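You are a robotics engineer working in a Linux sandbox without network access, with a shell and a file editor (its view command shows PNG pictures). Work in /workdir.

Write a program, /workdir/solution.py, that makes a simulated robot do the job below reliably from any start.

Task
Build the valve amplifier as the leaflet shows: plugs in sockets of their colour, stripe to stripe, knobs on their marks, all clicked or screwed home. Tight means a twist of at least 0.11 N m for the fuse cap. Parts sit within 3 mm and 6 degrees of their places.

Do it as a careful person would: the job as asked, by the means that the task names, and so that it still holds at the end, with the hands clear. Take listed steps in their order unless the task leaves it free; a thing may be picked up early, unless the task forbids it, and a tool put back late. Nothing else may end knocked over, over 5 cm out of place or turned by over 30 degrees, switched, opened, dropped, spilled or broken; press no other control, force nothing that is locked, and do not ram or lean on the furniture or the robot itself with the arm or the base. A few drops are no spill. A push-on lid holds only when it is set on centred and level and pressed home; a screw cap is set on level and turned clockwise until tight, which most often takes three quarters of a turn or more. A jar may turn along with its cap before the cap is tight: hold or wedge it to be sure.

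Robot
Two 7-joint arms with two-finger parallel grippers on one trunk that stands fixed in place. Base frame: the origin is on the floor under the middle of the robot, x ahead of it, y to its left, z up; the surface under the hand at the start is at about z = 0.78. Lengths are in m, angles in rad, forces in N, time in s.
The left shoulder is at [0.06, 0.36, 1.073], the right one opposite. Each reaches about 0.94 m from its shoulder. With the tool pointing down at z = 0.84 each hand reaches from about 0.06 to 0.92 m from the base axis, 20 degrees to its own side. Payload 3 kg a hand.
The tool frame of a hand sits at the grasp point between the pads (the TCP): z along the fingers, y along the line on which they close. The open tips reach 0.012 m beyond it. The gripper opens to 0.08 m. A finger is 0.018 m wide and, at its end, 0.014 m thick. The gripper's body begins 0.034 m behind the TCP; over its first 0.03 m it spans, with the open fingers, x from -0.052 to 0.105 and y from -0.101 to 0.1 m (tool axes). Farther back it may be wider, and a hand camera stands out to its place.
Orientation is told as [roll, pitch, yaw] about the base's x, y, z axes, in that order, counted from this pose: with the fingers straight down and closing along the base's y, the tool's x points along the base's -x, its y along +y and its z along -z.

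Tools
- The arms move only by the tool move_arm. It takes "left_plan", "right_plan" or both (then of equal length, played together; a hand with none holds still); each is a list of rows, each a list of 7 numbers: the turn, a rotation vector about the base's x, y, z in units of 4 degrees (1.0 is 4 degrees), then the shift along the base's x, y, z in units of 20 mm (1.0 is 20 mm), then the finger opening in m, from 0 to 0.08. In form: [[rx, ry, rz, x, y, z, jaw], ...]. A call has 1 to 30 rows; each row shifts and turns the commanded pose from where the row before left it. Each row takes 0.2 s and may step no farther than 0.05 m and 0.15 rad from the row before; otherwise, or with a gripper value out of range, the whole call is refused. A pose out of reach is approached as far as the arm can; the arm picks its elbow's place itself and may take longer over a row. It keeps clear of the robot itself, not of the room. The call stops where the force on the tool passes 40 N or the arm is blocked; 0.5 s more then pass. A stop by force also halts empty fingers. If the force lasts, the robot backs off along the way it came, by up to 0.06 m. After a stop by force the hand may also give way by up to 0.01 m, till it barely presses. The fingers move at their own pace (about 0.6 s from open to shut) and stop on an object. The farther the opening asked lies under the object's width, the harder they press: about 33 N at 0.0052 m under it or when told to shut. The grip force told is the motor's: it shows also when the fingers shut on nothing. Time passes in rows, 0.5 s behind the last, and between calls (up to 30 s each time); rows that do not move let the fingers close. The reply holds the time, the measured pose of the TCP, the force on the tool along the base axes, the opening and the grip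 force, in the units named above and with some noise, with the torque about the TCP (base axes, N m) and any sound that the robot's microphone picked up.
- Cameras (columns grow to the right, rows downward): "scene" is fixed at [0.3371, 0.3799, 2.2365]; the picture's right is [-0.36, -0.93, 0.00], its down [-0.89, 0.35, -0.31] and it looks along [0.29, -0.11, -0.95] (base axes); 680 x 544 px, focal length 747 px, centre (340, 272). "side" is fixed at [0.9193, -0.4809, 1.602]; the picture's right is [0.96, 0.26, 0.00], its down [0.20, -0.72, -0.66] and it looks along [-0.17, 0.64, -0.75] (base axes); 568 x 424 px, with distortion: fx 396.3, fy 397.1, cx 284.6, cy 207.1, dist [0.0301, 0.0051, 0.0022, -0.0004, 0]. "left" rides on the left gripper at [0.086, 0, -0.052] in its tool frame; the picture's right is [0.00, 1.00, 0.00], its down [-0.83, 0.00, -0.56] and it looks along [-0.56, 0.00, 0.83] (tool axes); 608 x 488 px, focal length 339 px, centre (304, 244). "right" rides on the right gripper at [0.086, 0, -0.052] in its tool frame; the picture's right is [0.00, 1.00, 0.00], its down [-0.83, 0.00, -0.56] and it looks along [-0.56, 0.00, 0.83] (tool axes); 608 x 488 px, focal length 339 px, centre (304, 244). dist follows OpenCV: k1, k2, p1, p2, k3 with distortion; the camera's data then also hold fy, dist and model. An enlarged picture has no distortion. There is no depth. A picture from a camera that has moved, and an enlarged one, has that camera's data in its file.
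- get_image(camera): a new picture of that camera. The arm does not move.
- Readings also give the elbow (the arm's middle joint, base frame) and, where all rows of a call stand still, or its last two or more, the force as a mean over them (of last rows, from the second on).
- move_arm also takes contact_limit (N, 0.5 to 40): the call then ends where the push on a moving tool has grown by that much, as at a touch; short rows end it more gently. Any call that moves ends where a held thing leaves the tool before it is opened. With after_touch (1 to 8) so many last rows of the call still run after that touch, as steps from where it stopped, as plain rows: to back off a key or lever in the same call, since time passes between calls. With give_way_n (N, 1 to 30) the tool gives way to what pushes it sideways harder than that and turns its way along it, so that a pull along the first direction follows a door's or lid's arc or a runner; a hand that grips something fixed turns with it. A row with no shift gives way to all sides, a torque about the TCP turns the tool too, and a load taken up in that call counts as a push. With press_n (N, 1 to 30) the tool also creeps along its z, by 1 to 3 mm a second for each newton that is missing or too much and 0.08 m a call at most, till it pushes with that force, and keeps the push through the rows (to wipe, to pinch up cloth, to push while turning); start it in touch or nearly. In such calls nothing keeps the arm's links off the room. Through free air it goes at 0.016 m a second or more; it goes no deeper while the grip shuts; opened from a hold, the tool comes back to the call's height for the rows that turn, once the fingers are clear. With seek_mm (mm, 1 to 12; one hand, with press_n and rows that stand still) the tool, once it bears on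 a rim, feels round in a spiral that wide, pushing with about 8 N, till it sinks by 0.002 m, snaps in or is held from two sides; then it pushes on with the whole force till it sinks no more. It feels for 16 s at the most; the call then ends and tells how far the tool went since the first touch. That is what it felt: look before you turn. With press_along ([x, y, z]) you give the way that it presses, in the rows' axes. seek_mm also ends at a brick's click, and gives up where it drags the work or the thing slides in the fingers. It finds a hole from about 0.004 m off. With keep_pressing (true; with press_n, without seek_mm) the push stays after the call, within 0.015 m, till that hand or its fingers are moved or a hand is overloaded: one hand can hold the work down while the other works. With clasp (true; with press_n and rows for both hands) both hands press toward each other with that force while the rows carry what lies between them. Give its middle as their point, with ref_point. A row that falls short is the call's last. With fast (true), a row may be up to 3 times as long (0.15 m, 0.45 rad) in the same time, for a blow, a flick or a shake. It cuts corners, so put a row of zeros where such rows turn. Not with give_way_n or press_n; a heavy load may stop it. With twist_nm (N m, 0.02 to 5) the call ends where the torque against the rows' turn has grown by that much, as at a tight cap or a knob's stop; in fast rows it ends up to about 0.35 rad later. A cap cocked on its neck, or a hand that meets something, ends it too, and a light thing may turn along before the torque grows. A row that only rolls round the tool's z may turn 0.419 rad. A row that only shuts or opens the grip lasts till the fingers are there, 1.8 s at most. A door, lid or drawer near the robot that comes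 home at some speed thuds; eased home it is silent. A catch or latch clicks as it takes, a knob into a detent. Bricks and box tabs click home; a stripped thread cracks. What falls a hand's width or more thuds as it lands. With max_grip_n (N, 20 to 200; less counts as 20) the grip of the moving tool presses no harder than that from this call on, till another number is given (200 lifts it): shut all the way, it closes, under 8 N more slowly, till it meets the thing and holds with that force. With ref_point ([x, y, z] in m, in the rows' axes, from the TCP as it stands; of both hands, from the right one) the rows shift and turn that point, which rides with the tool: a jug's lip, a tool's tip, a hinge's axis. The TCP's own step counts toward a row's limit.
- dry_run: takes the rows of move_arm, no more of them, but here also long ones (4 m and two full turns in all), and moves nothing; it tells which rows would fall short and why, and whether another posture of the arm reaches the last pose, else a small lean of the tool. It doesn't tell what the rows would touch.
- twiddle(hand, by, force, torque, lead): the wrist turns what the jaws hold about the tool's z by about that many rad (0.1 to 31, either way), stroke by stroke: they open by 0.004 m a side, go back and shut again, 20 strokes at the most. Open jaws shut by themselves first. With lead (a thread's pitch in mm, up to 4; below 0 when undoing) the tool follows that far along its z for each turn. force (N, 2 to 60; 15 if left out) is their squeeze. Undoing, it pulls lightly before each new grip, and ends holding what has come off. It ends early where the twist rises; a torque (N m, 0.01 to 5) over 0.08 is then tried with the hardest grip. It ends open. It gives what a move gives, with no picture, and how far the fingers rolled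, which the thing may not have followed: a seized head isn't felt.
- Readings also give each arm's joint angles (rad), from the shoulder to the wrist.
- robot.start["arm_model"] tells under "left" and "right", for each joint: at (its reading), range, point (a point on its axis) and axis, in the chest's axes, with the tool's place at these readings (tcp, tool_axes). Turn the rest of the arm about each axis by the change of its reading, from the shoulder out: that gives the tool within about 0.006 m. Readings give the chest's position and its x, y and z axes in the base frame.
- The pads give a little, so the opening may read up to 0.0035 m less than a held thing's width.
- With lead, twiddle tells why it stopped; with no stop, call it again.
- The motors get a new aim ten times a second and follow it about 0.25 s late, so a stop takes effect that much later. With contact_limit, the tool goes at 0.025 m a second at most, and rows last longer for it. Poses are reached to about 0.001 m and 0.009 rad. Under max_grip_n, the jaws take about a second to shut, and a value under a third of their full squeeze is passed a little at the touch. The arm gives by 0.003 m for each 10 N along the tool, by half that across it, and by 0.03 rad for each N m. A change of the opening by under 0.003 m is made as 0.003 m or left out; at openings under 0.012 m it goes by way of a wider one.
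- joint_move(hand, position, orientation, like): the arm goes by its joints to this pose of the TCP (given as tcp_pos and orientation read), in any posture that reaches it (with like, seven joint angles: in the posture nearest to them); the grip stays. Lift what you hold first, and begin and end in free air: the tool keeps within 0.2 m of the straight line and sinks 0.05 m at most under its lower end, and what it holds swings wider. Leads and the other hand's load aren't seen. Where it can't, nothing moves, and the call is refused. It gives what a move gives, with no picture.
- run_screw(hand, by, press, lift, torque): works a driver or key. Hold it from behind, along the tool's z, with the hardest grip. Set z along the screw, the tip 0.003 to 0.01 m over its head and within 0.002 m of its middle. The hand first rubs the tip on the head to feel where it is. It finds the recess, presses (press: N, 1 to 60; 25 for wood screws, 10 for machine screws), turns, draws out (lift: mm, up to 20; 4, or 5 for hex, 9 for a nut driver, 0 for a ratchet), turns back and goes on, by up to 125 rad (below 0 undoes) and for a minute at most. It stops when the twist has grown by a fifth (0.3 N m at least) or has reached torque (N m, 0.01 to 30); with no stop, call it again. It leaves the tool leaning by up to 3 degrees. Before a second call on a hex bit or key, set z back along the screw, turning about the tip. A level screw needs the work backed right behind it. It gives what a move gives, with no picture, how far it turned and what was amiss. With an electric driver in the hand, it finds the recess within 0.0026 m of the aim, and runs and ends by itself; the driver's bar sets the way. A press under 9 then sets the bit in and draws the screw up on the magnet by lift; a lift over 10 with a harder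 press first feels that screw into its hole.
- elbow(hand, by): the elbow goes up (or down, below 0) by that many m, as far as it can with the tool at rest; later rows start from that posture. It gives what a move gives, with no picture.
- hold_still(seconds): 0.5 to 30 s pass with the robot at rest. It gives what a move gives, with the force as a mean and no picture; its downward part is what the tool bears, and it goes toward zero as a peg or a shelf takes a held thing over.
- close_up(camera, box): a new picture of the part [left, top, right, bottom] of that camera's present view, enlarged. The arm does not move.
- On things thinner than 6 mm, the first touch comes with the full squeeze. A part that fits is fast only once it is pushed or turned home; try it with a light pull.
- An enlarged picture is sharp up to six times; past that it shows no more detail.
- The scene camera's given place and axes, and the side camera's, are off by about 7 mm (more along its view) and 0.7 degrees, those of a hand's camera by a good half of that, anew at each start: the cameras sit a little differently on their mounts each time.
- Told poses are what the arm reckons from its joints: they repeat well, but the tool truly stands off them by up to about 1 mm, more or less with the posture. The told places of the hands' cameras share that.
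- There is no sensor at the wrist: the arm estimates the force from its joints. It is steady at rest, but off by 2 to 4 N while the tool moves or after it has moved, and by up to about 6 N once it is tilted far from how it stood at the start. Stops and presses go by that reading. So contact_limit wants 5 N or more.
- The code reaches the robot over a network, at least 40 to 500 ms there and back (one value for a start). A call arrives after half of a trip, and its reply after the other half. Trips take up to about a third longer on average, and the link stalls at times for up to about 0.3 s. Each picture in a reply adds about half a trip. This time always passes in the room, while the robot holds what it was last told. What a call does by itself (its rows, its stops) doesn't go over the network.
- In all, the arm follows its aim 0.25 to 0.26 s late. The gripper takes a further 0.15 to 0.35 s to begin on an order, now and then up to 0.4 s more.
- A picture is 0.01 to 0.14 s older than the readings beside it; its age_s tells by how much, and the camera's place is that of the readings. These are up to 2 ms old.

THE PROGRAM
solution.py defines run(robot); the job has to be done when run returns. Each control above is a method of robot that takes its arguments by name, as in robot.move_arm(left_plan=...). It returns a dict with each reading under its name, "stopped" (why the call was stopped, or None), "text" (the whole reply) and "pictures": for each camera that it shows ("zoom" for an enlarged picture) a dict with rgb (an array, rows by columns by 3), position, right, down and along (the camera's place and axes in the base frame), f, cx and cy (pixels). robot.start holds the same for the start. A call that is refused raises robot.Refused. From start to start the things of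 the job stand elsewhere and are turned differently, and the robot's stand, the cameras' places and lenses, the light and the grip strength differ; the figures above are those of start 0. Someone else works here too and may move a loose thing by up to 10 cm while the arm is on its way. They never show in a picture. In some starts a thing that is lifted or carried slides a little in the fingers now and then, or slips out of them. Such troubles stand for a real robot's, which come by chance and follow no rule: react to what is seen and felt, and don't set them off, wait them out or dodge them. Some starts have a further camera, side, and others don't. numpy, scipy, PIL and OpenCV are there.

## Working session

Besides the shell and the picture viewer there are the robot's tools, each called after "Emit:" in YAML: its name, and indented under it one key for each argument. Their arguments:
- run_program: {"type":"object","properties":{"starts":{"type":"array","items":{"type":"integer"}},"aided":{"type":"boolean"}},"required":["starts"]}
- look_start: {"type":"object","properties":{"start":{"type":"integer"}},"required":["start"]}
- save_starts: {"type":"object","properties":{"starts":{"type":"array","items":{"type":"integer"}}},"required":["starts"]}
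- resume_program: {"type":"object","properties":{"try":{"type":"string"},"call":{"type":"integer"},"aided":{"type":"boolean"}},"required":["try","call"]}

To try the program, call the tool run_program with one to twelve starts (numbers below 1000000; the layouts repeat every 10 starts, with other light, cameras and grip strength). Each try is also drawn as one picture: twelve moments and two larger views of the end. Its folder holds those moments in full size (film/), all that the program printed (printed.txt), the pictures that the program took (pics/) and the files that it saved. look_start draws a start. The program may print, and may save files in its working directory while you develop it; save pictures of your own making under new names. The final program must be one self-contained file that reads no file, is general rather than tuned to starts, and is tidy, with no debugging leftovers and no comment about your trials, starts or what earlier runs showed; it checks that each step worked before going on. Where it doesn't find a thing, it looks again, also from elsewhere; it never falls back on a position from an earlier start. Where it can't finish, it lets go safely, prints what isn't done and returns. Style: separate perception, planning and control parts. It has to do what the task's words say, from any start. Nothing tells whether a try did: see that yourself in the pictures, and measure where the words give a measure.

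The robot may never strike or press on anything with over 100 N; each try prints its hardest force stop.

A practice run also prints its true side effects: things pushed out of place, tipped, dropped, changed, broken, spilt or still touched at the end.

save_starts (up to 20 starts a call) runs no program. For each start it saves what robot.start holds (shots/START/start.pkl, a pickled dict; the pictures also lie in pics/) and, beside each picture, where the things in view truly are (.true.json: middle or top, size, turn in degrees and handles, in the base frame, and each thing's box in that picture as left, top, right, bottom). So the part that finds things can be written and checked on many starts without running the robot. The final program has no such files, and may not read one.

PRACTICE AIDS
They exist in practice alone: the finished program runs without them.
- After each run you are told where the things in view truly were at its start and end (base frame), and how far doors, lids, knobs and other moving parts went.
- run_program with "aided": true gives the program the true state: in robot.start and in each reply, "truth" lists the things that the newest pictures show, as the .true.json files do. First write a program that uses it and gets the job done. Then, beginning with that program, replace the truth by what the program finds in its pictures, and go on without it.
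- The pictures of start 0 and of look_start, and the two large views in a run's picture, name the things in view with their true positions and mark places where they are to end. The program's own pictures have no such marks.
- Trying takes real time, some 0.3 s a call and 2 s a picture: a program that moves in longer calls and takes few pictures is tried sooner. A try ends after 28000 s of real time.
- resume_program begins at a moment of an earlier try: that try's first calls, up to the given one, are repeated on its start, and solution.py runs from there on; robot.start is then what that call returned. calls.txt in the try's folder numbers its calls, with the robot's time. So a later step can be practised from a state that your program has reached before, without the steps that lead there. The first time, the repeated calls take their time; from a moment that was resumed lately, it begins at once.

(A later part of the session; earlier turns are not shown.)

```bash
cd /workdir && ls && wc -l src/*.py dev/*.py && cat dev/build.sh && cat src/00_head.py src/10_kit.py
```

```text
dev
pics
runs
shots
solution.py
src
start0
   140 src/00_head.py
   255 src/10_kit.py
   150 src/20_view.py
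   108 src/22_chassis.py
   279 src/24_fit.py
   141 src/26_search.py
    98 src/28_measure.py
    83 src/30_reach.py
   160 src/32_space.py
   241 src/34_plan.py
    81 src/36_sight.py
   209 src/40_arm.py
   116 src/42_lookout.py
   164 src/44_fitter.py
    70 src/46_run.py
    20 dev/an.py
    45 dev/base.py
    40 dev/c1.py
    48 dev/col.py
    17 dev/e1.py
    28 dev/e2.py
    26 dev/e3.py
    17 dev/e4.py
    15 dev/e5.py
    30 dev/e6.py
    25 dev/e7.py
     6 dev/ed.py
    12 dev/fixb.py
    20 dev/h.py
    11 dev/jm.py
    20 dev/lab.py
    44 dev/lib.py
    66 dev/log.py
    12 dev/marks.py
    15 dev/mkbench.py
    12 dev/mont.py
    50 dev/off.py
    29 dev/rims.py
    11 dev/shields.py
    15 dev/show.py
     8 dev/slips.py
    10 dev/stuck.py
    22 dev/t_all.py
    23 dev/t_cov.py
    17 dev/t_knob.py
    16 dev/t_mark.py
    23 dev/t_plan.py
    12 dev/t_rec.py
    17 dev/t_s2.py
    12 dev/t_sc.py
    15 dev/t_search.py
    13 dev/t_sh.py
     8 dev/t_x.py
     9 dev/tf.py
    17 dev/top.py
     5 dev/tr.py
    21 dev/x.py
  3177 total
#!/bin/sh
cd /workdir; if [ "$1" = final ]; then cat src/*.py > solution.py; else cat src/*.py dev/log.py $1 > solution.py; fi; python -c "import ast;ast.parse(open('solution.py').read())"
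"""Builds the valve amplifier kit in the order of its leaflet.

The file has five parts: geometry, the kit's dimensions, perception, planning and control.
Lengths are in metres and angles in radians; poses are given in the robot's base frame.
"""
import itertools
from contextlib import suppress
from dataclasses import dataclass, replace
from functools import cache, cached_property, lru_cache

import cv2
import numpy as np
from scipy import ndimage
from scipy.linalg import block_diag
from scipy.optimize import least_squares
from scipy.spatial.transform import Rotation

# ======================================================================================
# Geometry
# ======================================================================================

MM = 0.001
DEG = np.pi / 180
UP = np.array([0.0, 0.0, 1.0])
TOOL_DOWN = np.diag([-1.0, 1.0, -1.0])
HANDS = ("left", "right")


def unit(v):
    return v / np.maximum(np.linalg.norm(v, axis=-1, keepdims=True), 1e-12)


def dot(a, b):
    return np.sum(a * b, axis=-1)


def wrap(angle):
    return (angle + np.pi) % (2 * np.pi) - np.pi


def rotation(vector):
    return Rotation.from_rotvec(vector).as_matrix()


def rotation_vector(matrix):
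    return Rotation.from_matrix(matrix).as_rotvec()


def rot_x(angle):
    return rotation(np.multiply.outer(angle, [1.0, 0.0, 0.0]))


def rot_y(angle):
    return rotation(np.multiply.outer(angle, [0.0, 1.0, 0.0]))


def rot_z(angle):
    return rotation(np.multiply.outer(angle, UP))


def heading(angle):
    """The level unit vector at this angle from the x axis."""
    angle = np.asarray(angle, float)
    return np.stack([np.cos(angle), np.sin(angle), np.zeros_like(angle)], axis=-1)


def bearing(v):
    return np.arctan2(v[..., 1], v[..., 0])


def swing(a, b):
    """The shortest rotation vector that takes the unit vector a to b."""
    axis = np.cross(a, b)
    return unit(axis) * np.arctan2(np.linalg.norm(axis, axis=-1), dot(a, b))[..., None]


def level_distance(a, b):
    return np.linalg.norm((np.asarray(a) - b)[..., :2], axis=-1)


class Pose:
    """A position p with axes R, or an array of them."""

    def __init__(self, p=(0.0, 0.0, 0.0), R=np.eye(3)):
        self.p = np.asarray(p, float)
        self.R = np.asarray(R, float)

    def __matmul__(self, other):
        return Pose(self.p + (self.R @ other.p[..., None])[..., 0], self.R @ other.R)

    def __getitem__(self, index):
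        return Pose(self.p[index], self.R[index])

    def __len__(self):
        return len(self.p)

    @staticmethod
    def stack(poses):
        return Pose(np.concatenate([q.p.reshape(-1, 3) for q in poses]),
                    np.concatenate([q.R.reshape(-1, 3, 3) for q in poses]))

    @property
    def axis(self):
        return self.R[..., 2]

    @property
    def yaw(self):
        return bearing(self.R[..., 0])

    @property
    def lean(self):
        return np.arccos(np.clip(self.R[..., 2, 2], -1, 1))

    def inverse(self):
        back = np.swapaxes(self.R, -1, -2)
        return Pose(-(back @ self.p[..., None])[..., 0], back)

    def apply(self, points):
        points = np.asarray(points, float)
        if points.ndim == 1:
            return self.p + self.R @ points
        return points @ np.swapaxes(self.R, -1, -2) + self.p[..., None, :]

    def shifted(self, by):
        p = self.p + by
        return Pose(p, np.broadcast_to(self.R, p.shape + (3,)))

    def raised(self, by):
        return self.shifted(np.multiply.outer(by, UP))

    def turned(self, vector, about):
        turn = rotation(vector)
        return Pose(about + turn @ (self.p - about), turn @ self.R)


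def spins(angles):
    """Poses at the origin that are turned about z."""
    return Pose(np.zeros((len(angles), 3)), rot_z(angles))


# ======================================================================================
# The kit
#
# The chassis frame lies on the deck under the black socket, x toward the transformers.
# A part's frame lies in the face that it sits on; at home its axes are the chassis's, so
# a plug's stripe is on its -x side and a knob's pointer on its +x side.
# ======================================================================================

TABLE_HEIGHT = 0.78
MAT_THICKNESS = 8 * MM
DECK_HEIGHT = 46 * MM
SOCKET_HEIGHT = 12 * MM
RING_HEIGHT = 13 * MM
PLUG_RADIUS = 15.5 * MM
PLUG_HEIGHT = 18.5 * MM


def spaced(low, high, step):
    return np.linspace(low, high, int(np.ceil(np.max(np.abs(np.subtract(high, low))) / step)) + 1)


def grid(*ticks):
    return np.stack(np.meshgrid(*ticks), axis=-1).reshape(-1, len(ticks))


def inner_ticks(low, high, step):
    ticks = spaced(low, high, step)
    return (ticks[1:] + ticks[:-1]) / 2


def exposed(shape, points, eye):
    """Which points on a shape's skin it does not hide from the eye."""
    along = np.array([1, 2, *range(4, 80, 4)])[:, None, None] * MM
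    return ~shape.holds(points + along * unit(eye - points), -0.2 * MM).any(axis=0)


class Turned:
    """A solid of revolution about z, from (z, radius) pairs in millimetres; its rims show as edges."""

    def __init__(self, *profile, rims=(), bore=-np.inf):
        self.profile, self.rims, self.bore = np.array(profile) * MM, np.array(rims) * MM, bore * MM
        self.bottom, self.top = self.profile[[0, -1], 0]
        self.hollow = bore > 0
        self.radius = self.profile[:, 1].max()
        self.hull = np.concatenate([r * heading(np.arange(16) * np.pi / 8) + z * UP for z, r in self.profile])

    def radius_at(self, z):
        return np.interp(z, *self.profile.T, left=0, right=0)

    def holds(self, points, margin=0.0):
        r, z = np.hypot(points[..., 0], points[..., 1]), points[..., 2]
        radius = self.radius_at(np.clip(z, self.bottom + 1e-6, self.top - 1e-6))
        return (r < radius + margin) & (r > self.bore - margin) & (z > self.bottom - margin) & (z < self.top + margin)

    def surface(self, step):
        corners = [(self.bottom, 0), *self.profile, (self.top, 0)]
        circles = np.concatenate([spaced(a, b, step)[1:] for a, b in zip(corners, corners[1:])])
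        return np.concatenate([r * heading(spaced(0, 2 * np.pi, step / max(r, step))) + z * UP for z, r in circles])

    def outline(self, eye, step):
        """Points on the edges that are seen from the eye, and the edges' directions."""
        points, tangents = [], []
        for (z0, r0), (z1, r1) in zip(self.profile, self.profile[1:]):
            if z1 - z0 < step:
                continue
            slope, heights = (r1 - r0) / (z1 - z0), inner_ticks(0, z1 - z0, step)[:, None]
            cosine = (r0 + slope * (eye[2] - z0)) / max(np.hypot(*eye[:2]), 1e-6)
            for side in (-1, 1) if abs(cosine) < 0.95 else ():
                outward = heading(bearing(eye) + side * np.arccos(cosine))
                line = r0 * outward + z0 * UP + heights * (slope * outward + UP)
                points.append(line[exposed(self, line, eye)])
                tangents.append(np.ones_like(points[-1]) * unit(slope * outward + UP))
        for z, r in self.rims:
            outward = heading(inner_ticks(0, 2 * np.pi, step / r))
            skin = self.radius_at(np.array([z - 1e-5, z + 1e-5])).min()
            outward = outward[exposed(self, max(r, skin) * outward + z * UP, eye)]
            points.append(r * outward + z * UP)
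            tangents.append(np.cross(UP, outward))
        return np.concatenate(points), np.concatenate(tangents)


class Block:
    """A box, from its x, y and z ranges in millimetres; seams run round it at the given heights."""

    hollow = False

    def __init__(self, *ranges, seams=()):
        self.low, self.high = np.array(ranges).T * MM
        self.seams = np.array(seams) * MM
        self.bottom, self.top = self.low[2], self.high[2]
        self.radius = np.linalg.norm((self.high - self.low)[:2]) / 2
        self.hull = self.surface(60 * MM)

    def holds(self, points, margin=0.0):
        return np.all((points > self.low - margin) & (points < self.high + margin), axis=-1)

    def surface(self, step):
        faces = []
        for axis in range(3):
            ticks = [spaced(a, b, step) if k != axis else [a, b] for k, (a, b) in enumerate(zip(self.low, self.high))]
            faces.append(grid(*ticks))
        return np.concatenate(faces)

    def outline(self, eye, step):
        """Points on the edges that are seen from the eye, and the edges' directions."""
        points, tangents = [], []
        for axis in range(3):
            ticks = [*zip(self.low[:2], self.high[:2]), (self.bottom, self.top, *self.seams)]
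            ticks[axis] = inner_ticks(self.low[axis], self.high[axis], step)
            points.append(grid(*ticks))
            tangents.append(np.tile(np.eye(3)[axis], (len(points[-1]), 1)))
        points, tangents = np.concatenate(points), np.concatenate(tangents)
        seen = exposed(self, points, eye)
        return points[seen], tangents[seen]


def rod(bottom, top, radius, bore=-np.inf):
    return Turned((bottom, radius), (top, radius), bore=bore)


@dataclass
class Mark:
    """A line that tells how a part is turned."""
    ends: np.ndarray            # as (z, radius)
    bearing: float
    width: float
    contrast: int               # 1 for a bright line, -1 for a dark one


STRIPE = Mark(np.array([(3, 15.9), (16, 15.9)]) * MM, np.pi, 3 * MM, 1)
POINTER = Mark(np.array([(20, 4.5), (20, 9.5)]) * MM, 0.0, 2 * MM, -1)


@dataclass(eq=False)
class Kind:
    """A sort of part. Its lengths are given in millimetres."""
    name: str
    shape: object
    looks: list                 # pairs of a material and a solid that shows it from every side
    seats: tuple = ()           # where such parts go, in the chassis frame
    symmetry: int = 0           # ways round that it fits; 0 for any
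    fastening: str = "rest"     # "rest", "snap" or "screw"
    lead_in: float = 0          # height over its seat at which it meets its counterpart
    grip_heights: tuple = ()    # where the pads may hold it, the best first
    mark: Mark = None

    def __post_init__(self):
        self.seats, self.grip_heights = np.array(self.seats) * MM, np.array(self.grip_heights) * MM
        self.lead_in *= MM
        self.plug = self.mark is STRIPE
        self.middle = UP * (self.shape.bottom + self.shape.top) / 2
        self.size = np.linalg.norm(self.shape.hull - self.middle, axis=1).max()
        self.width = np.ptp(self.shape.hull[:, 0])


def plug(name, body, rims, looks, places, grip_heights):
    base = [(-11, 2.5), (-9, 4), (0, 4), (0, 15.5), (18.5, 15.5)]
    shape = Turned(*base, *body, rims=[*base[-2:], *rims])
    return Kind(name, shape, looks, [(x, y, SOCKET_HEIGHT / MM) for x, y in places], 1, "snap", 11, grip_heights, STRIPE)


PLUG_BASE, CAN, CAN_TOP = rod(0, 18.5, 15.5), rod(0, 70, 15.5), rod(68.5, 73, 13)
COVER_BOX = Block((-28.7, 28.7), (-26.7, 26.7), (0.2, 51.8), seams=[48.9])
COVER = Kind(
    "transformer cover", COVER_BOX, [("black", COVER_BOX)],
    [(72, y, 0) for y in (0, -132, 132)], 2, "rest", 48, (40, 12))
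CAPACITOR = plug(
    "capacitor can", [(70, 15.5), (71, 13)], [(70, 15.5), (71, 13)], [("blue", CAN)],
    [(72, -64), (72, 64)], (60, 52, 66, 44, 36, 28, 20, 12, 4))
RECTIFIER = plug(
    "rectifier valve", [(18.5, 14.5), (56.5, 21), (76, 15), (89, 13.5), (95, 3)], [(27, 11.5), (73.5, 11.3), (84.4, 11.5)],
    [("black", PLUG_BASE), ("glass", Turned((18.5, 14.5), (56.5, 21), (89, 13), (95, 3)))], [(0, 0)], (84, 56.5, 10, 3))
POWER = plug(
    "power valve", [(18.5, 14.5), (85, 14.5), (92.5, 9.5), (95, 3)], [(27, 11.5), (73.5, 11.3), (84.4, 11.5)],
    [("brown", PLUG_BASE), ("glass", Turned((18.5, 14.5), (87, 14.5), (95, 5)))], [(0, y) for y in (-135, -72, 72, 135)], (76, 68, 83, 60, 52, 44, 36, 28, 10, 3))
DRIVER = plug(
    "driver valve", [(18.5, 14), (53.5, 14), (60, 10), (63, 3)], [(27, 11.5), (42, 11.4), (52.4, 11.5)],
    [("red", PLUG_BASE), ("glass", Turned((18.5, 14), (55, 14), (63, 5)))], [(-68, -98), (-68, 98)], (46, 39, 52, 32, 10, 3))
SHIELD = Kind(
    "valve shield", Turned((0, 19), (56, 19), rims=[(z, r) for z in (0, 56) for r in (16.5, 19)]),
    [("metal", rod(54.5, 57, 19, bore=16.5))], [(-68, -98, 0), (-68, 98, 0)], 0, "rest", 76, (46, 38, 28))
SHIELD_FOOT = rod(-1, 1.5, 19, bore=16.5)
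KNOB = Kind(
    "control knob", Turned((0, 12), (8.5, 12), (8.5, 11.2), (18.6, 10.8), rims=[(0, 12), (8.4, 12), (18.6, 10.6)]),
    [("cream", Turned((0, 12), (18, 11)))], [(-74, y, 1) for y in (0, -45, 45)], 1, "snap", 8, (14, 5), POINTER)
JEWEL = Kind(
    "pilot jewel", Turned((0, 10.1), (9, 10.1), (13.7, 9.1), (15.5, 4), rims=[(0, 10.1), (9, 10), (13.7, 9)]),
    [("green", Turned((0, 10.2), (13.5, 9.7)))], [(-82, -151, 3)], 0, "snap", 10, (11, 4))
FUSE_CAP = Kind(
    "fuse cap", Turned((0, 12.7), (20, 12.7), rims=[(0, 12.6), (9.6, 12.7), (19.8, 12.5)]),
    [("black", rod(0, 20, 12.7))], [(-82, 151, 4.7)], 0, "screw", 9, (20, 5))
LEAFLET = (COVER, CAPACITOR, RECTIFIER, POWER, DRIVER, SHIELD, KNOB, JEWEL, FUSE_CAP)

RING = Kind("stand ring", Turned((0, 18), (13, 18), rims=[(0, 18), (12.7, 18), (12.7, 11.7)]),
            [("wood", rod(11, 13, 17, bore=13))])
CHASSIS_BODY = Block((-113, 105), (-177, 177), (-DECK_HEIGHT / MM, 0))
CHASSIS_SOLIDS = (
    [(CHASSIS_BODY, np.zeros(3))]
    + [(Block((-113, 105), (-4.5, 4.5), (0, 2)), np.array([0, side * 172.5, 0]) * MM) for side in (-1, 1)]
    + [(Block((-24, 24), (-22, 22), (0, 48)), seat) for seat in COVER.seats]
    + [(Turned((-12, 15.5), (0, 15.5)), seat) for kind in LEAFLET if kind.plug for seat in kind.seats]
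    + [(Turned((-1, 3), (8, 3)), seat) for seat in KNOB.seats]
    + [(Turned((-4, 11), (0, 11), (0, 6), (10, 6)), kind.seats[0]) for kind in (JEWEL, FUSE_CAP)])
MAT = Block((-205, 197), (-450, 450), (-(DECK_HEIGHT + MAT_THICKNESS) / MM, -DECK_HEIGHT / MM))


MEASURED, SIGHTED, DISTURBED = 0.5 * MM, 2.5 * MM, 7 * MM
GLIMPSED, LEGIBLE, PLAIN = 0.3, 0.74, 0.88


@dataclass(eq=False, frozen=True)
class Part:
    kind: Kind
    pose: Pose
    score: float = 0.0      # how well it fitted the pictures
    doubt: float = SIGHTED  # how far it may be from that pose
    seat: int = None        # the seat that it has been built into
    mark_seen: float = 0.0  # from 0 to 1, how well the stripe, pointer or rim that tells its way round has been seen

    @property
    def marked(self):
        return self.mark_seen > LEGIBLE

    @property
    def middle(self):
        return self.pose.apply(self.kind.middle)

    @property
    def standing(self):
        return self.pose.lean < 30 * DEG


FULL_OPENING = 80 * MM
PAD_AHEAD = 3.4 * MM        # from the TCP to the middle of the pads
CAMERA_MOUNT = Pose([0.087, 0.0, -0.053], rot_y(-34.2 * DEG) @ rot_z(np.pi / 2))


def finger_solids(opening):
    """The two fingers as blocks in the tool frame."""
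    steps = [((-9, 9), (0, 14.5), (-5, 12)), ((-9.5, 9.5), (8, 19), (-12, -5)),
             ((-10, 10), (11, 23), (-19, -12)), ((-10.5, 10.5), (10, 26), (-34, -19))]
    return [(Block(*ranges), Pose(R=rot_z(turn)) @ Pose([0, opening / 2, 0]))
            for ranges in steps for turn in (0, np.pi)]


HAND_SOLIDS = [
    (Block((-21, 21), (-101, 101), (-48, -34)), Pose()),
    (Block((-25, 25), (-103, 103), (-66, -48)), Pose()),
    (Block((-31, 31), (-104, 104), (-105, -66)), Pose()),
    (Block((-52, -25), (-16, 16), (-82, -45)), Pose()),
    (Block((-15, 15), (-13, 13), (-12, 12)), Pose([0.088, 0, -0.066], CAMERA_MOUNT.R)),
    (Block((-32, 32), (-6, 6), (-6, 6)), Pose([0.056, 0, -0.083], rot_y(-20 * DEG))),
    (Turned((-290, 48), (-100, 45)), Pose())]
```

```bash
cd /workdir && cat src/40_arm.py
```

```text
# ======================================================================================
# Control
# ======================================================================================

class Setback(Exception):
    """A step that did not work out; the hand has to be freed and the bench looked at again."""


class Doubt(Setback):
    """A setback for which another look at one part is enough."""


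class Arm:
    """Moves one hand and takes its camera's pictures."""

    def __init__(self, robot, hand):
        self.robot, self.hand = robot, hand
        self.reach = Reach(robot.start["arm_model"][hand], robot.start["chest position"])
        self.mount_error, self.white = np.zeros(6), np.ones(3)
        self.frame = Pose()     # brings what this arm reckons into line with the other one
        self.reply = robot.start
        self.aim = self.pose
        self.jaw = FULL_OPENING
        self.load = None        # the kind of part in the hand, and the tool's pose in that part's frame
        self.heard = ""
        outward = np.sign(self.reach.shoulder[1]) * 35 * DEG
        self.home = Pose(self.reach.shoulder + 0.57 * heading(outward), rot_z(outward) @ TOOL_DOWN)

    def reading(self, name):
        return self.reply[f"{self.hand}_{name}"]

    @property
    def pose(self):
        turn = Rotation.from_euler("xyz", self.reading("orientation")).as_matrix()
        return self.frame @ Pose(self.reading("tcp_pos"), turn @ TOOL_DOWN)

    @property
    def joints(self):
        return np.array(self.reading("joint angles"))

    @property
    def width(self):
        return self.reading("width")

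    @property
    def force(self):
        return np.array(self.reading("ft_force"))

    @property
    def points(self):
        """The hand and what it holds, as points in the tool frame."""
        points = hand_points(round(max(self.width, self.jaw), 3))
        return np.concatenate([points, load_points(*self.load)]) if self.load else points

    def is_at(self, goal):
        offset = goal.inverse() @ self.pose
        return np.linalg.norm(offset.p) < 2.5 * MM and np.linalg.norm(rotation_vector(offset.R)) < 0.025

    def order(self, control, **arguments):
        """Calls one of the robot's controls. Returns why it was stopped, if it was."""
        try:
            self.reply = control(**arguments)
        except self.robot.Refused as refusal:
            self.aim = self.pose
            raise Setback(f"a move was refused: {refusal}") from refusal
        text = self.reply["text"]
        self.heard += " ".join(line for line in text.splitlines() if line.startswith("heard"))
        if self.reply["stopped"] or "out of reach" in text and not self.is_at(self.aim):
            self.aim = self.pose
        return self.reply["stopped"]

    def row(self, start, end):
        turn, shift = rotation_vector(end.R @ start.R.T) / (4 * DEG), (end.p - start.p) / (20 * MM)
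        return [float(value) for value in (*turn @ self.frame.R, *shift @ self.frame.R, self.jaw)]

    def play(self, poses, **options):
        """Goes through the poses, one a row. Returns why it was stopped, if it was."""
        for first in range(0, len(poses), 30):
            some = poses[first:first + 30]
            rows = [self.row(a, b) for a, b in zip([self.aim, *some], some)]
            self.aim = some[-1]
            stopped = self.order(self.robot.move_arm, **{f"{self.hand}_plan": rows}, **options)
            if self.aim is not some[-1]:
                return stopped
        return None

    @staticmethod
    def paced(path, step, turn=0.14):
        """The path as a list of poses no farther apart than the step and the turn."""
        turns = rotation_vector(path.R[1:] @ np.swapaxes(path.R[:-1], 1, 2))
        shifts = np.diff(path.p, axis=0)
        efforts = np.maximum(np.linalg.norm(shifts, axis=1) / step, np.linalg.norm(turns, axis=1) / turn) + 1e-9
        marks = np.concatenate([[0], np.cumsum(efforts)])
        places = np.interp(spaced(0, marks[-1], 1)[1:], marks, np.arange(len(path)))
        legs = np.minimum(places.astype(int), len(shifts) - 1)
        return [Pose(path.p[k] + (s - k) * shifts[k], rotation((s - k) * turns[k]) @ path.R[k])
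                for s, k in zip(places, legs)]

    def line(self, goal, step=15 * MM, **options):
        return self.play(self.paced(Pose.stack([self.aim, goal]), step), **options)

    def set_jaw(self, opening, **options):
        self.jaw = float(np.clip(opening, 0, FULL_OPENING))
        self.play([self.aim], **options)

    def cross(self, space, goal):
        """Rises, goes over whatever stands between and sinks to the goal."""
        path = route(self.reach, space, self.aim, goal, self.points)
        if path is None:
            raise Setback(f"the {self.hand} arm finds no way")
        rise = self.paced(Pose.stack([self.aim, path[0]]), 20 * MM)
        sink = self.paced(Pose.stack([path[-1], goal]), 20 * MM)
        if self.play(rise + [path[0]] + self.paced(path, 40 * MM) + [path[-1]] + sink):
            raise Setback(f"the {self.hand} arm was stopped on its way")

    def swing(self, space, goal):
        """Goes to the goal by its joints, ending with the elbow up, if that way is clear. Returns whether it did."""
        own = self.frame.inverse() @ goal
        joints = self.reach.joints_for(own)
        path = self.frame @ self.reach.tool_at(np.linspace(self.joints, joints, 60))
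        if (np.linalg.norm(path.p[-1] - goal.p) > 3 * MM or space.at_lamp(path).any() or not space.passable(path, self.points)
                or not space.passable(self.reach.posture(path).forearm, FOREARM_POINTS)):
            return False
        if self.width < self.jaw - 5 * MM:
            self.set_jaw(self.jaw)
        orientation = Rotation.from_matrix(own.R @ TOOL_DOWN).as_euler("xyz")
        self.aim = goal
        try:
            stopped = self.order(self.robot.joint_move, hand=self.hand, position=own.p.tolist(),
                                 orientation=orientation.tolist(), like=joints.tolist())
        except Setback:
            return False
        if stopped:
            raise Setback(f"the {self.hand} arm was stopped on its way")
        return True

    def travel(self, space, goal):
        """Goes to a pose in free air. The elbow wanders when the arm follows rows, so it is set right as needed."""
        if self.load or not self.swing(space, goal):
            self.cross(space, goal)
            wander = abs(self.joints[2]) if self.is_at(goal) else np.inf
            if wander > 0.4 and not self.swing(space, goal) and wander > 0.9:
                self.cross(space, self.home)
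                self.swing(space, self.home)
                self.cross(space, goal)
        if not self.is_at(goal):
            self.aim = self.pose
            self.cross(space, goal)
        if not self.is_at(goal):
            raise Setback(f"the {self.hand} arm did not arrive")

    def over(self, space, pose):
        """The lowest pose straight over this one from which the hand may travel."""
        return pose.raised(space.lift(Pose.stack([pose]), self.points)[0])

    def lower(self, goal, heights, limit=9):
        """Sinks to each of these heights over the goal, making up for the arm's lag. Returns whether something stopped it."""
        for height in heights:
            lag = rotation(np.clip(rotation_vector(self.aim.R @ self.pose.R.T), -0.01, 0.01) / 2)
            drift = np.clip(self.aim.p - self.pose.p, -1.5 * MM, 1.5 * MM) / 2
            start, end = self.aim, Pose(goal.p + drift + height * UP, lag @ goal.R)
            if self.line(end, 4 * MM, contact_limit=limit):
                way = unit(end.p - start.p)
                self.aim = Pose(start.p + way * ((self.pose.p - start.p) @ way), end.R)
                return True
        return False

    def picture(self, target=None, radius=None):
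        """A view through the hand's camera, enlarged to a ball round the target if one is given."""
        if target is None:
            picture = self.robot.get_image(camera=self.hand)["pictures"][self.hand]
        else:
            whole = View(self.robot.start["pictures"][self.hand])
            whole.told = self.pose @ CAMERA_MOUNT
            whole.remount(self.mount_error)
            half = whole.size / 2 * np.clip(2 * radius / whole.pixel_size(target) / whole.size[1], 1 / 6, 0.95)
            middle = np.clip(whole.project(target), half, whole.size - half)
            box = [int(round(edge)) for edge in (*(middle - half), *(middle + half))]
            picture = self.robot.close_up(camera=self.hand, box=box)["pictures"]["zoom"]
        view = View(picture, self.white, self.pose, self.width)
        view.told = self.frame @ view.told
        return view.remount(self.mount_error)


class Crew:
    """The two arms, of which only one is over the bench at a time."""

    def __init__(self, robot):
        self.arms = {hand: Arm(robot, hand) for hand in HANDS}

    def park(self, space, but=None):
        for arm in self.arms.values():
            if arm.hand != but and np.linalg.norm(arm.aim.p - arm.home.p) > 10 * MM:
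                arm.travel(space, arm.home)

    def free_hands(self):
        """Sets down whatever a hand still holds, right where it is."""
        for arm in self.arms.values():
            if arm.jaw == 0:
                if arm.load and arm.width > 10 * MM:
                    arm.lower(arm.aim, [TABLE_HEIGHT - arm.aim.p[2]], limit=7)
                arm.set_jaw(arm.width + 10 * MM)
            arm.load = None

    def call(self, hand, space):
        self.park(space, but=hand)
        return self.arms[hand]
```

```bash
cd /workdir && cat src/42_lookout.py src/44_fitter.py src/46_run.py dev/log.py
```

```text
class Lookout:
    """Takes the pictures that keep the model of the bench true."""

    PLAUSIBLE, FOUND, SURE = 0.15, 0.33, 0.45       # grades of a part's score

    def __init__(self, robot, crew):
        self.robot, self.crew = robot, crew
        self.bench, self.surveys = Bench(self.find_chassis()), 0
        for hand in HANDS:
            self.calibrate(hand)

    def find_chassis(self):
        def views():
            yield from (View(self.robot.start["pictures"][camera]) for camera in (*HANDS, "scene"))
            for arm in self.crew.arms.values():
                arm.line(arm.home, 30 * MM)
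            yield View(self.robot.get_image(camera="scene")["pictures"]["scene"])
            for arm in self.crew.arms.values():
                for inward in (0.4, 0.7, 1.0):
                    arm.line(Pose(arm.home.p * [1.2, 1 - inward, 1], TOOL_DOWN), 30 * MM)
                    yield arm.picture()
                arm.line(arm.home, 30 * MM)

        for chassis in map(spot_chassis, views()):
            if chassis is not None:
                return chassis
        raise Setback("the chassis was not found")

    def calibrate(self, hand):
        """Finds how a hand's camera sits on its mount, and where its arm reckons the chassis to be."""
        bench, views = self.bench, []
        space = bench.space(floor=UNSEEN_HEIGHT)
        arm = self.crew.call(hand, space)
        for _ in self.visits(arm, space, calibration_tour(arm.reach, space, bench.chassis)):
            views.append(arm.picture())
        arm.mount_error, chassis, count = calibrate(views, bench.chassis, [4 * MM, 0.007, 30 * MM, 0.1])
        if count < 3:
            raise Setback(f"the {hand} camera could not make out the chassis")
        arm.white = deck_colour(views, chassis)
        if hand == HANDS[0]:
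            bench.chassis = chassis
        arm.frame = bench.chassis @ chassis.inverse()
        arm.aim = arm.frame @ arm.aim

    @staticmethod
    def visits(arm, space, tour):
        """Brings the hand to each pose of a tour that it can get to."""
        arm.jaw = FULL_OPENING
        for tool in tour:
            try:
                arm.travel(space, tool)
            except Setback:
                continue
            yield tool

    def survey(self):
        """Looks over the whole bench for the loose parts, from another side each time."""
        bench, views = self.bench, []
        slant = 0.35 * heading(2.4 * self.surveys) * (self.surveys > 0)
        self.surveys += 1
        space = bench.space(floor=UNSEEN_HEIGHT)
        for hand in reversed(HANDS):
            arm = self.crew.call(hand, space)
            views += [arm.picture() for _ in self.visits(arm, space, survey_tour(arm.reach, space, bench.chassis, slant))]
        before, unseen = bench.loose(*LEAFLET), [part for part in bench.built() if part.doubt > MEASURED]
        bench.parts = [part for part in bench.parts if part not in before + unseen]
        wanted = {kind: bench.missing(kind) for kind in LEAFLET} | {RING: 9}
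        for part in find_parts(views, bench.chassis, wanted, before, bench.built(), bench.space()):
            self.admit(part)
        for part in unseen:     # what could not be made out on its seat must be there if it is nowhere else
            if bench.missing(part.kind):
                bench.swap(None, replace(part, doubt=MEASURED))

    def admit(self, part):
        """Adds a find to the bench if it is missing there, after a close look if it is doubtful."""
        def welcome(part):
            lacking = part.kind is RING or self.bench.missing(part.kind)
            return lacking and not any(overlap(part, other) for other in self.bench.parts)

        if part.score < (self.FOUND if part.kind is RING else self.PLAUSIBLE) or not welcome(part):
            return
        if part.score < self.SURE or part.kind is SHIELD and not part.standing:
            part = self.examine(replace(part, doubt=DISTURBED if part.score < self.FOUND else SIGHTED), floor=UNSEEN_HEIGHT)
        if part and welcome(part):
            self.bench.swap(None, part)
            if part.kind.plug and part.pose.lean < 10 * DEG and part.pose.p[2] < self.bench.chassis.p[2]:
                self.admit(Part(RING, Pose(part.pose.p - RING_HEIGHT * UP), self.SURE))

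    def examine(self, part, hand=None, floor=0.0):
        """The part as close views show it, or None if they do not. A hand that is to take it also sees its way round."""
        arms, kind = self.crew.arms, part.kind
        space, surroundings = self.bench.space(floor=floor), self.bench.space(part)
        nearest = min(arms, key=lambda hand: level_distance(arms[hand].reach.shoulder, part.middle))
        arm, views, found = self.crew.call(hand or nearest, space), [], replace(part, score=0)
        tour = CloseTour(arm.reach, space, surroundings, part)
        for _ in self.visits(arm, space, (tour.next_pose(found, arm.joints[-1]) for _ in tour.tools[:6])):
            views.append(arm.picture(part.middle, kind.size + 2 * part.doubt + 9 * MM))
            if len(views) < 2:
                continue
            found = measure(part, views, surroundings)
            if found.score < self.SURE:
                wider = measure(replace(part, doubt=SIGHTED if part.doubt > SIGHTED else DISTURBED), views, surroundings)
                found = wider if wider.score > 1.1 * found.score else found
            unread = hand and (reversible(found) or kind.mark and found.standing) and found.mark_seen < PLAIN
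            if found.score < self.PLAUSIBLE or not unread and (found.score > self.SURE or len(views) > 2):
                break
        return replace(found, doubt=MEASURED if hand else SIGHTED) if found.score > self.FOUND else None

    def verify(self, arm, part):
        """The part itself if pictures show it at its pose; else what they show of it near by, or None."""
        if confirms(arm.picture(part.middle, part.kind.size + 12 * MM), part, self.bench.space(part)):
            return part
        found = self.examine(part, arm.hand)
        return part if found and coincide(found, part) else found


class Fitter:
    """Carries out one move: takes the part, brings it over and sets it down or builds it in."""

    PUSHES = (30, 33, 36)   # forces in newtons for the tries at a push fit
    GIVE = 0.3 * MM         # how far the arm yields to a newton
    TIGHT = 0.15            # the twist in newton metres that the fuse cap is given
    PITCH = 1.5             # of its thread, in millimetres

    def __init__(self, move, crew, planner, lookout):
        self.move, self.kind, self.planner, self.lookout, self.bench = move, move.part.kind, planner, lookout, planner.bench
        self.arm = crew.call(move.hand, self.bench.space())
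        self.grip = move.grip

    def run(self):
        self.take()
        try:
            self.bring()
            if self.move.seat is None:
                self.set_down(self.move.goal)
            else:
                self.build_in()
        except Setback:
            if self.holding:
                self.put_back()
            raise

    @property
    def holding(self):
        return self.arm.jaw == 0 and 0.6 * self.move.width < self.arm.width < self.move.width + 3 * MM

    @property
    def held(self):
        part = self.move.part
        return Part(self.kind, self.arm.pose @ self.grip.inverse(), mark_seen=part.mark_seen * part.standing)

    @property
    def height(self):
        return self.held.pose.p[2] - self.move.goal.p[2]

    def require(self, condition, failure):
        if not condition:
            raise Setback(f"the {self.kind.name} {failure}")

    def verify(self, part, failure):
        seen = self.lookout.verify(self.arm, part)
        if seen is not part:
            self.bench.swap(part, seen or replace(part, doubt=DISTURBED))
            raise (Doubt if seen else Setback)(f"the {self.kind.name} {failure}")

    def hover(self):
        tool, space = self.move.part.pose @ self.grip, self.bench.space()
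        self.arm.jaw = self.planner.opening(self.bench.space(self.move.part), self.move.width, tool)
        if not self.arm.is_at(self.arm.over(space, tool)):
            self.arm.travel(space, self.arm.over(space, tool))

    def take(self):
        arm, part = self.arm, self.move.part
        tool = part.pose @ self.grip
        self.hover()
        self.verify(part, "has moved")
        self.hover()
        if abs(arm.width - arm.jaw) > 3 * MM:
            arm.set_jaw(arm.jaw)
        self.require(not arm.lower(tool, [(arm.aim.p[2] - tool.p[2]) * 0.6, 0]), "could not be reached")
        arm.set_jaw(0)
        self.require(self.holding, "was not gripped")
        self.bench.swap(part, None)
        for other in self.bench.neighbours(part, 20 * MM):
            if not other.standing:
                self.bench.swap(other, replace(other, doubt=DISTURBED))
        arm.load = self.kind, self.grip

    def bring(self):
        space = self.bench.space()
        self.arm.travel(space, self.arm.over(space, self.move.goal @ self.grip))

    def align(self, goal):
        """Sees how the part sits in the fingers and holds it straight over the goal."""
        arm = self.arm
        self.require(self.holding, "slipped out")
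        held = measure_held(self.held, arm.picture(self.held.middle, self.kind.size + 12 * MM))
        self.grip = held.pose.inverse() @ arm.pose
        arm.load = self.kind, self.grip
        over = arm.over(self.bench.space(), goal @ self.grip)
        if not arm.is_at(over):
            arm.line(over, 8 * MM)

    def put_back(self):
        space = self.bench.space()
        self.arm.travel(space, self.arm.over(space, self.move.part.pose @ self.grip))
        self.set_down(self.move.part.pose)

    def set_down(self, goal):
        self.align(goal)
        self.arm.lower(goal @ self.grip, [13 * MM, -12 * MM], limit=7)
        self.let_go(replace(self.held, doubt=SIGHTED if self.held.standing else DISTURBED))

    def let_go(self, part):
        """Opens the fingers and rises. A hand that is drawn aside as they open still clings to the part and tries again."""
        arm = self.arm
        arm.line(arm.pose, 5 * MM)
        opening = self.planner.opening(self.bench.space(), self.move.width, arm.pose)
        arm.set_jaw(opening)
        for _ in range(3):
            if not arm.is_at(arm.aim):
                arm.set_jaw(self.move.width + 2 * MM)
                arm.set_jaw(opening)
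        arm.load = None
        self.bench.swap(None, part)
        arm.line(arm.over(self.bench.space(), arm.aim), 8 * MM)

    def build_in(self):
        self.enter()
        if self.kind.fastening == "snap":
            self.require(any(self.push_home(force) for force in self.PUSHES), "did not click home")
        elif self.kind.fastening == "screw":
            self.screw_home()
        part = replace(self.move.part, pose=self.move.goal, seat=self.move.seat)
        self.let_go(part)
        self.verify(part, "does not sit right")

    def enter(self):
        """Lowers the part into or onto its counterpart, trying round about if it comes to bear on the rim."""
        arm, lead_in = self.arm, self.kind.lead_in
        entered = 3 * MM if self.kind.fastening == "rest" else lead_in - 3 * MM
        for offset in [*np.zeros((2, 3)), *heading(np.arange(5) * 144 * DEG) * 2 * MM]:
            self.align(self.move.goal)
            arm.heard = ""
            arm.lower((self.move.goal @ self.grip).shifted(offset), [lead_in + 10 * MM, lead_in + 3 * MM, -12 * MM], limit=10)
            self.require(self.holding, "slipped out")
            if self.height < entered or "snap" in arm.heard:
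                return
            arm.line(arm.over(self.bench.space(), arm.aim), 8 * MM)
        self.require(False, "does not go in")

    def push_home(self, force):
        """Pushes till the part clicks or the force is reached. Where no click was heard, a light pull tells if it is fast."""
        arm = self.arm
        for _ in range(12):
            depth = np.clip((force - arm.force[2]) * self.GIVE, 2.5 * MM, 8 * MM)
            aside = np.clip(0.5 * self.GIVE * arm.force, -1 * MM, 1 * MM) * [1, 1, 0]
            if "snap" in arm.heard or arm.force[2] > force or arm.line(arm.aim.shifted(aside - depth * UP), 3 * MM):
                break
        if "snap" in arm.heard:
            return True
        arm.line(arm.pose, 5 * MM)
        before = self.height
        arm.line(arm.aim.raised(3.5 * MM))
        return self.height < before + 1.2 * MM

    def screw_home(self):
        """Turns the cap in strokes short enough for the hand to clear its neighbours, till it is tight twice running."""
        arm, tight, turned = self.arm, 0, 0.0
        start, stroke = self.planner.stroke(arm.hand, self.bench.space(), self.kind, self.move.goal @ self.grip)
        top = arm.pose.p[2]
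        while tight < 2:
            self.require(turned < 35, "does not come tight")
            sunk = min(turned / (2 * np.pi) * self.PITCH, 4.5) * MM
            arm.line(Pose([*start.p[:2], top - sunk], start.R))
            stopped = arm.order(arm.robot.twiddle, hand=arm.hand, by=stroke, force=15, torque=self.TIGHT, lead=self.PITCH)
            arm.aim, arm.jaw = arm.pose, arm.width
            tight, turned = tight + 1 if stopped and "torque asked" in stopped else 0, turned + stroke


class Builder:
    """Works through the leaflet."""

    TRIES = 12              # setbacks that one step of the leaflet may have

    def __init__(self, robot):
        self.crew = Crew(robot)
        self.lookout = Lookout(robot, self.crew)
        self.bench = self.lookout.bench
        self.planner = Planner(self.bench, {hand: arm.reach for hand, arm in self.crew.arms.items()})

    def build(self):
        """Builds in as much as it can, clears the hands and returns the kinds of part that are not done."""
        self.lookout.survey()
        for kind in LEAFLET:
            if not self.do_step(kind):
                break
        with suppress(Setback):
            self.crew.park(self.bench.space())
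        return [kind for kind in LEAFLET if self.bench.free_seats(kind)]

    def do_step(self, kind):
        """Builds in all parts of a kind, going about it a little differently after each setback."""
        for attempt in range(self.TRIES):
            self.planner.whim = 0.2 * attempt
            try:
                self.fit_all(kind)
                return True
            except Setback as setback:
                print(f"Setback: {setback}.")
                self.crew.free_hands()
                if not isinstance(setback, Doubt):
                    with suppress(Setback):
                        self.lookout.survey()
        return False

    def fit_all(self, kind):
        for _ in range(25):
            if not self.bench.free_seats(kind):
                return
            if not self.bench.loose(kind):
                raise Setback(f"a {kind.name} has not been found")
            Fitter(self.choose_move(kind), self.crew, self.planner, self.lookout).run()
        raise Setback(f"the {kind.name} gets no nearer to its seat")

    def choose_move(self, kind):
        """Plans a move, and plans again after a close look at the part that it takes."""
        for part in self.bench.loose(*LEAFLET):
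            if part.doubt > SIGHTED:
                self.refresh(part)
        while True:
            move = self.planner.next_move(kind)
            if not move:
                raise Setback(f"no way was found to take a {kind.name}")
            if move.part.doubt <= MEASURED:
                return move
            self.refresh(move.part, move.hand)

    def refresh(self, part, hand=None):
        if not self.bench.swap(part, self.lookout.examine(part, hand)):
            raise Setback(f"a {part.kind.name} is not where it was")


def run(robot):
    try:
        undone = Builder(robot).build()
    except Setback as setback:
        print(f"Setback: {setback}.")
        undone = LEAFLET
    print(f"Not done: {', '.join(kind.name for kind in undone)}." if undone else "The amplifier is built.")


# ---------------- dev logging ----------------
import pickle, time, traceback, builtins
np.set_printoptions(precision=4, suppress=True, linewidth=200)
_T0=time.time(); _LOG=open('log.txt','w'); _REC=open('rec.pkl','wb'); _S=dict(truth=None,calls=0,t=0,n=0,seen={})
def log(*a): builtins.print('%4d %5.0f c%d'%(time.time()-_T0,_S['t'],_S['calls']),*a,file=_LOG,flush=True)
def print(*a): log('>>>',*a); builtins.print(*a)
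def dumpv(v): return dict(png=cv2.imencode('.jpg',v.rgb,[cv2.IMWRITE_JPEG_QUALITY,98,cv2.IMWRITE_JPEG_SAMPLING_FACTOR,cv2.IMWRITE_JPEG_SAMPLING_FACTOR_444])[1],position=v.camera.p,right=v.camera.R[:,0],down=v.camera.R[:,1],along=v.camera.R[:,2],f=v.focal,cx=v.centre[0]+.5,cy=v.centre[1]+.5,tool=None if v.tool is None else (v.tool.p,v.tool.R),opening=v.opening,white=v.white)
def dumpp(q): return q and (q.kind.name,q.pose.p,q.pose.R,q.score,q.doubt,q.seat,q.mark_seen)
def rec(what,views,*parts):
    b=_S.get('bench'); _S['n']+=1
    pickle.dump(dict(n=_S['n'],what=what,views=[dumpv(v) for v in views],parts=[dumpp(q) for q in parts],truth=_S['truth'],call=_S['calls'],chassis=(b.chassis.p,b.chassis.R),bench=[dumpp(q) for q in b.parts]),_REC); _REC.flush(); return '#%d'%_S['n']
def err(q):
    T=[t for t in _S['truth'] or [] if t['name']==q.kind.name and np.linalg.norm(q.middle-t['centre'])<.025]
    if not T: return ''
    t=min(T,key=lambda t:np.linalg.norm(q.middle-t['centre']))
    return 'ERR %s lean %.0f/%d%s'%(((q.middle-t['centre'])/MM).round(1),q.pose.lean/DEG,t['tilt'],' yaw %.1f'%(wrap(q.kind.symmetry*(q.pose.yaw-(t['yaw']+90)*DEG))/q.kind.symmetry/DEG) if q.kind.symmetry and q.standing else '')
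def pd(q): return 'None' if not q else '%s %s s%.2f%s %s'%(q.kind.name,q.middle.round(3),q.score,' M %.2f'%q.mark_seen if q.marked else '',err(q))
_TR=open('trace.pkl','wb')
class Spy:
    def __init__(s,r): s.r=r; s.start=r.start; s.Refused=r.Refused; pickle.dump(('start',{},{k:v for k,v in r.start.items() if k!='pictures'}),_TR)
    def __getattr__(s,n):
        def f(**k):
            try: o=getattr(s.r,n)(**k)
            except s.Refused as e: log('   REFUSED',n,str(e)[:200]); raise
            _S['calls']+=1; _S['t']=o.get('time_s',_S['t'])
            pickle.dump((n,k,dict({a:b for a,b in o.items() if a not in('pictures','truth')},real=time.time()-_T0)),_TR); _TR.flush()
            if n in('get_image','close_up'): _S['truth']=o.get('truth')
            h=[l[:200] for l in o['text'].splitlines() if not l.startswith(('left_','right_','chest','time_s','stops so','stopped')) and 'joints allow' not in l] if n not in('get_image','close_up') else []
            st=o['stopped'] or ''
            if 'changed by as much' in st: st=''
            if h or st: log('   !',n,*h,st[:150])
            return o
        return f
def wrapf(owner,name,after):
    g=globals(); f=g[name] if owner is None else getattr(owner,name)
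    def w(*a,**k):
        t=time.time(); r=f(*a,**k); _S['dt']=time.time()-t; after(r,*a,**k); return r
    g.__setitem__(name,w) if owner is None else setattr(owner,name,w)
wrapf(Bench,'__init__',lambda r,s,*a:_S.update(bench=s))
wrapf(Lookout,'calibrate',lambda r,s,h:log('calib',h,(s.crew.arms[h].mount_error/MM).round(1),s.bench.chassis.p,'%.4f'%s.bench.chassis.yaw,s.crew.arms[h].white.round(2)))
wrapf(None,'find_parts',lambda r,v,*a,**k:log('search',rec('survey',v,*r),len(v),len(r),'%.0fs'%_S['dt']))
wrapf(Lookout,'survey',lambda r,s,*a,**k:log('surveyed: missing',[k.name for k in LEAFLET if s.bench.missing(k)],'rings',len(s.bench.loose(RING))))
wrapf(None,'measure',lambda r,q,v,*a,**k:_S.update(m=(v,q,r)))
def _ex(r,s,q,*a,**k):
    v,q0,f=_S.pop('m',([],q,None)); log('examine',rec('examine',v,q,f),len(v),'OK' if r else 'REJECT','from s%.2f'%q.score,pd(f))
wrapf(Lookout,'examine',_ex)
wrapf(None,'fit_part',lambda r,*a,**k:_S.update(f=r,f0=_S.get('f')))
def _cf(r,v,q,sp):
    f=Part(q.kind,*fit_outline(q.kind,q.pose,[v],freedom(1*MM,.3*MM,.005,.02),sp)); f=rechecked(replace(f,mark_seen=q.mark_seen),v,sp)
    log('  confirm' if q.seat is None else '  SEATED',rec('confirm',[v],q,f),r,'d%.1f/%.1f'%(np.linalg.norm(q.middle-f.middle)/MM,(q.pose.inverse()@f.pose).yaw/DEG),'s%.2f'%f.score,'M'*int(f.marked),q.kind.name,err(q))
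wrapf(None,'confirms',_cf)
wrapf(None,'measure_held',lambda r,q,v,*a:log('  held',rec('held',[v],q,r),'s%.2f/%.2f'%(_S['f0'].score,_S['f'].score),'d',((r.pose.p-q.pose.p)/MM).round(1),(rotation_vector(r.pose.R@q.pose.R.T)/DEG).round(1),'M' if r.marked else '',err(r),'prior',err(q)))
wrapf(Planner,'next_move',lambda m,s,k:log('plan %.0fs'%_S['dt'],m and '%s %s %s -> %s tilt %d/%d cost %.1f grip %s'%(m.part.kind.name,m.part.middle.round(3),m.hand,'ring' if m.ring else 'mat' if m.seat is None else m.seat,180.5-(m.part.pose@m.grip).lean/DEG,180.5-(m.goal@m.grip).lean/DEG,m.cost,(m.grip.p/MM).round())))
wrapf(Arm,'lower',lambda r,s,g,*a,**k:log('  lower',r,((s.pose.p-g.p)/MM).round(1),(rotation_vector(s.pose.R@g.R.T)/DEG).round(1),s.force,s.width))
wrapf(Fitter,'take',lambda r,s:log('  taken',s.arm.width,s.move.width,s.arm.reading('grasp_force')))
wrapf(Fitter,'push_home',lambda r,s,f:log('  push',r,'h%.1f'%(s.height/MM),s.arm.force))
_run=run
def run(robot):
    try: _run(Spy(robot))
    except BaseException: log(traceback.format_exc()); builtins.print(traceback.format_exc()[-500:])
    log('end')
Builder.TRIES=4
_ds=Builder.do_step
Builder.do_step=lambda s,k:(_ds(s,k),log('== step',k.name,s.bench.free_seats(k),'MB',__import__('resource').getrusage(0).ru_maxrss//1000))
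```

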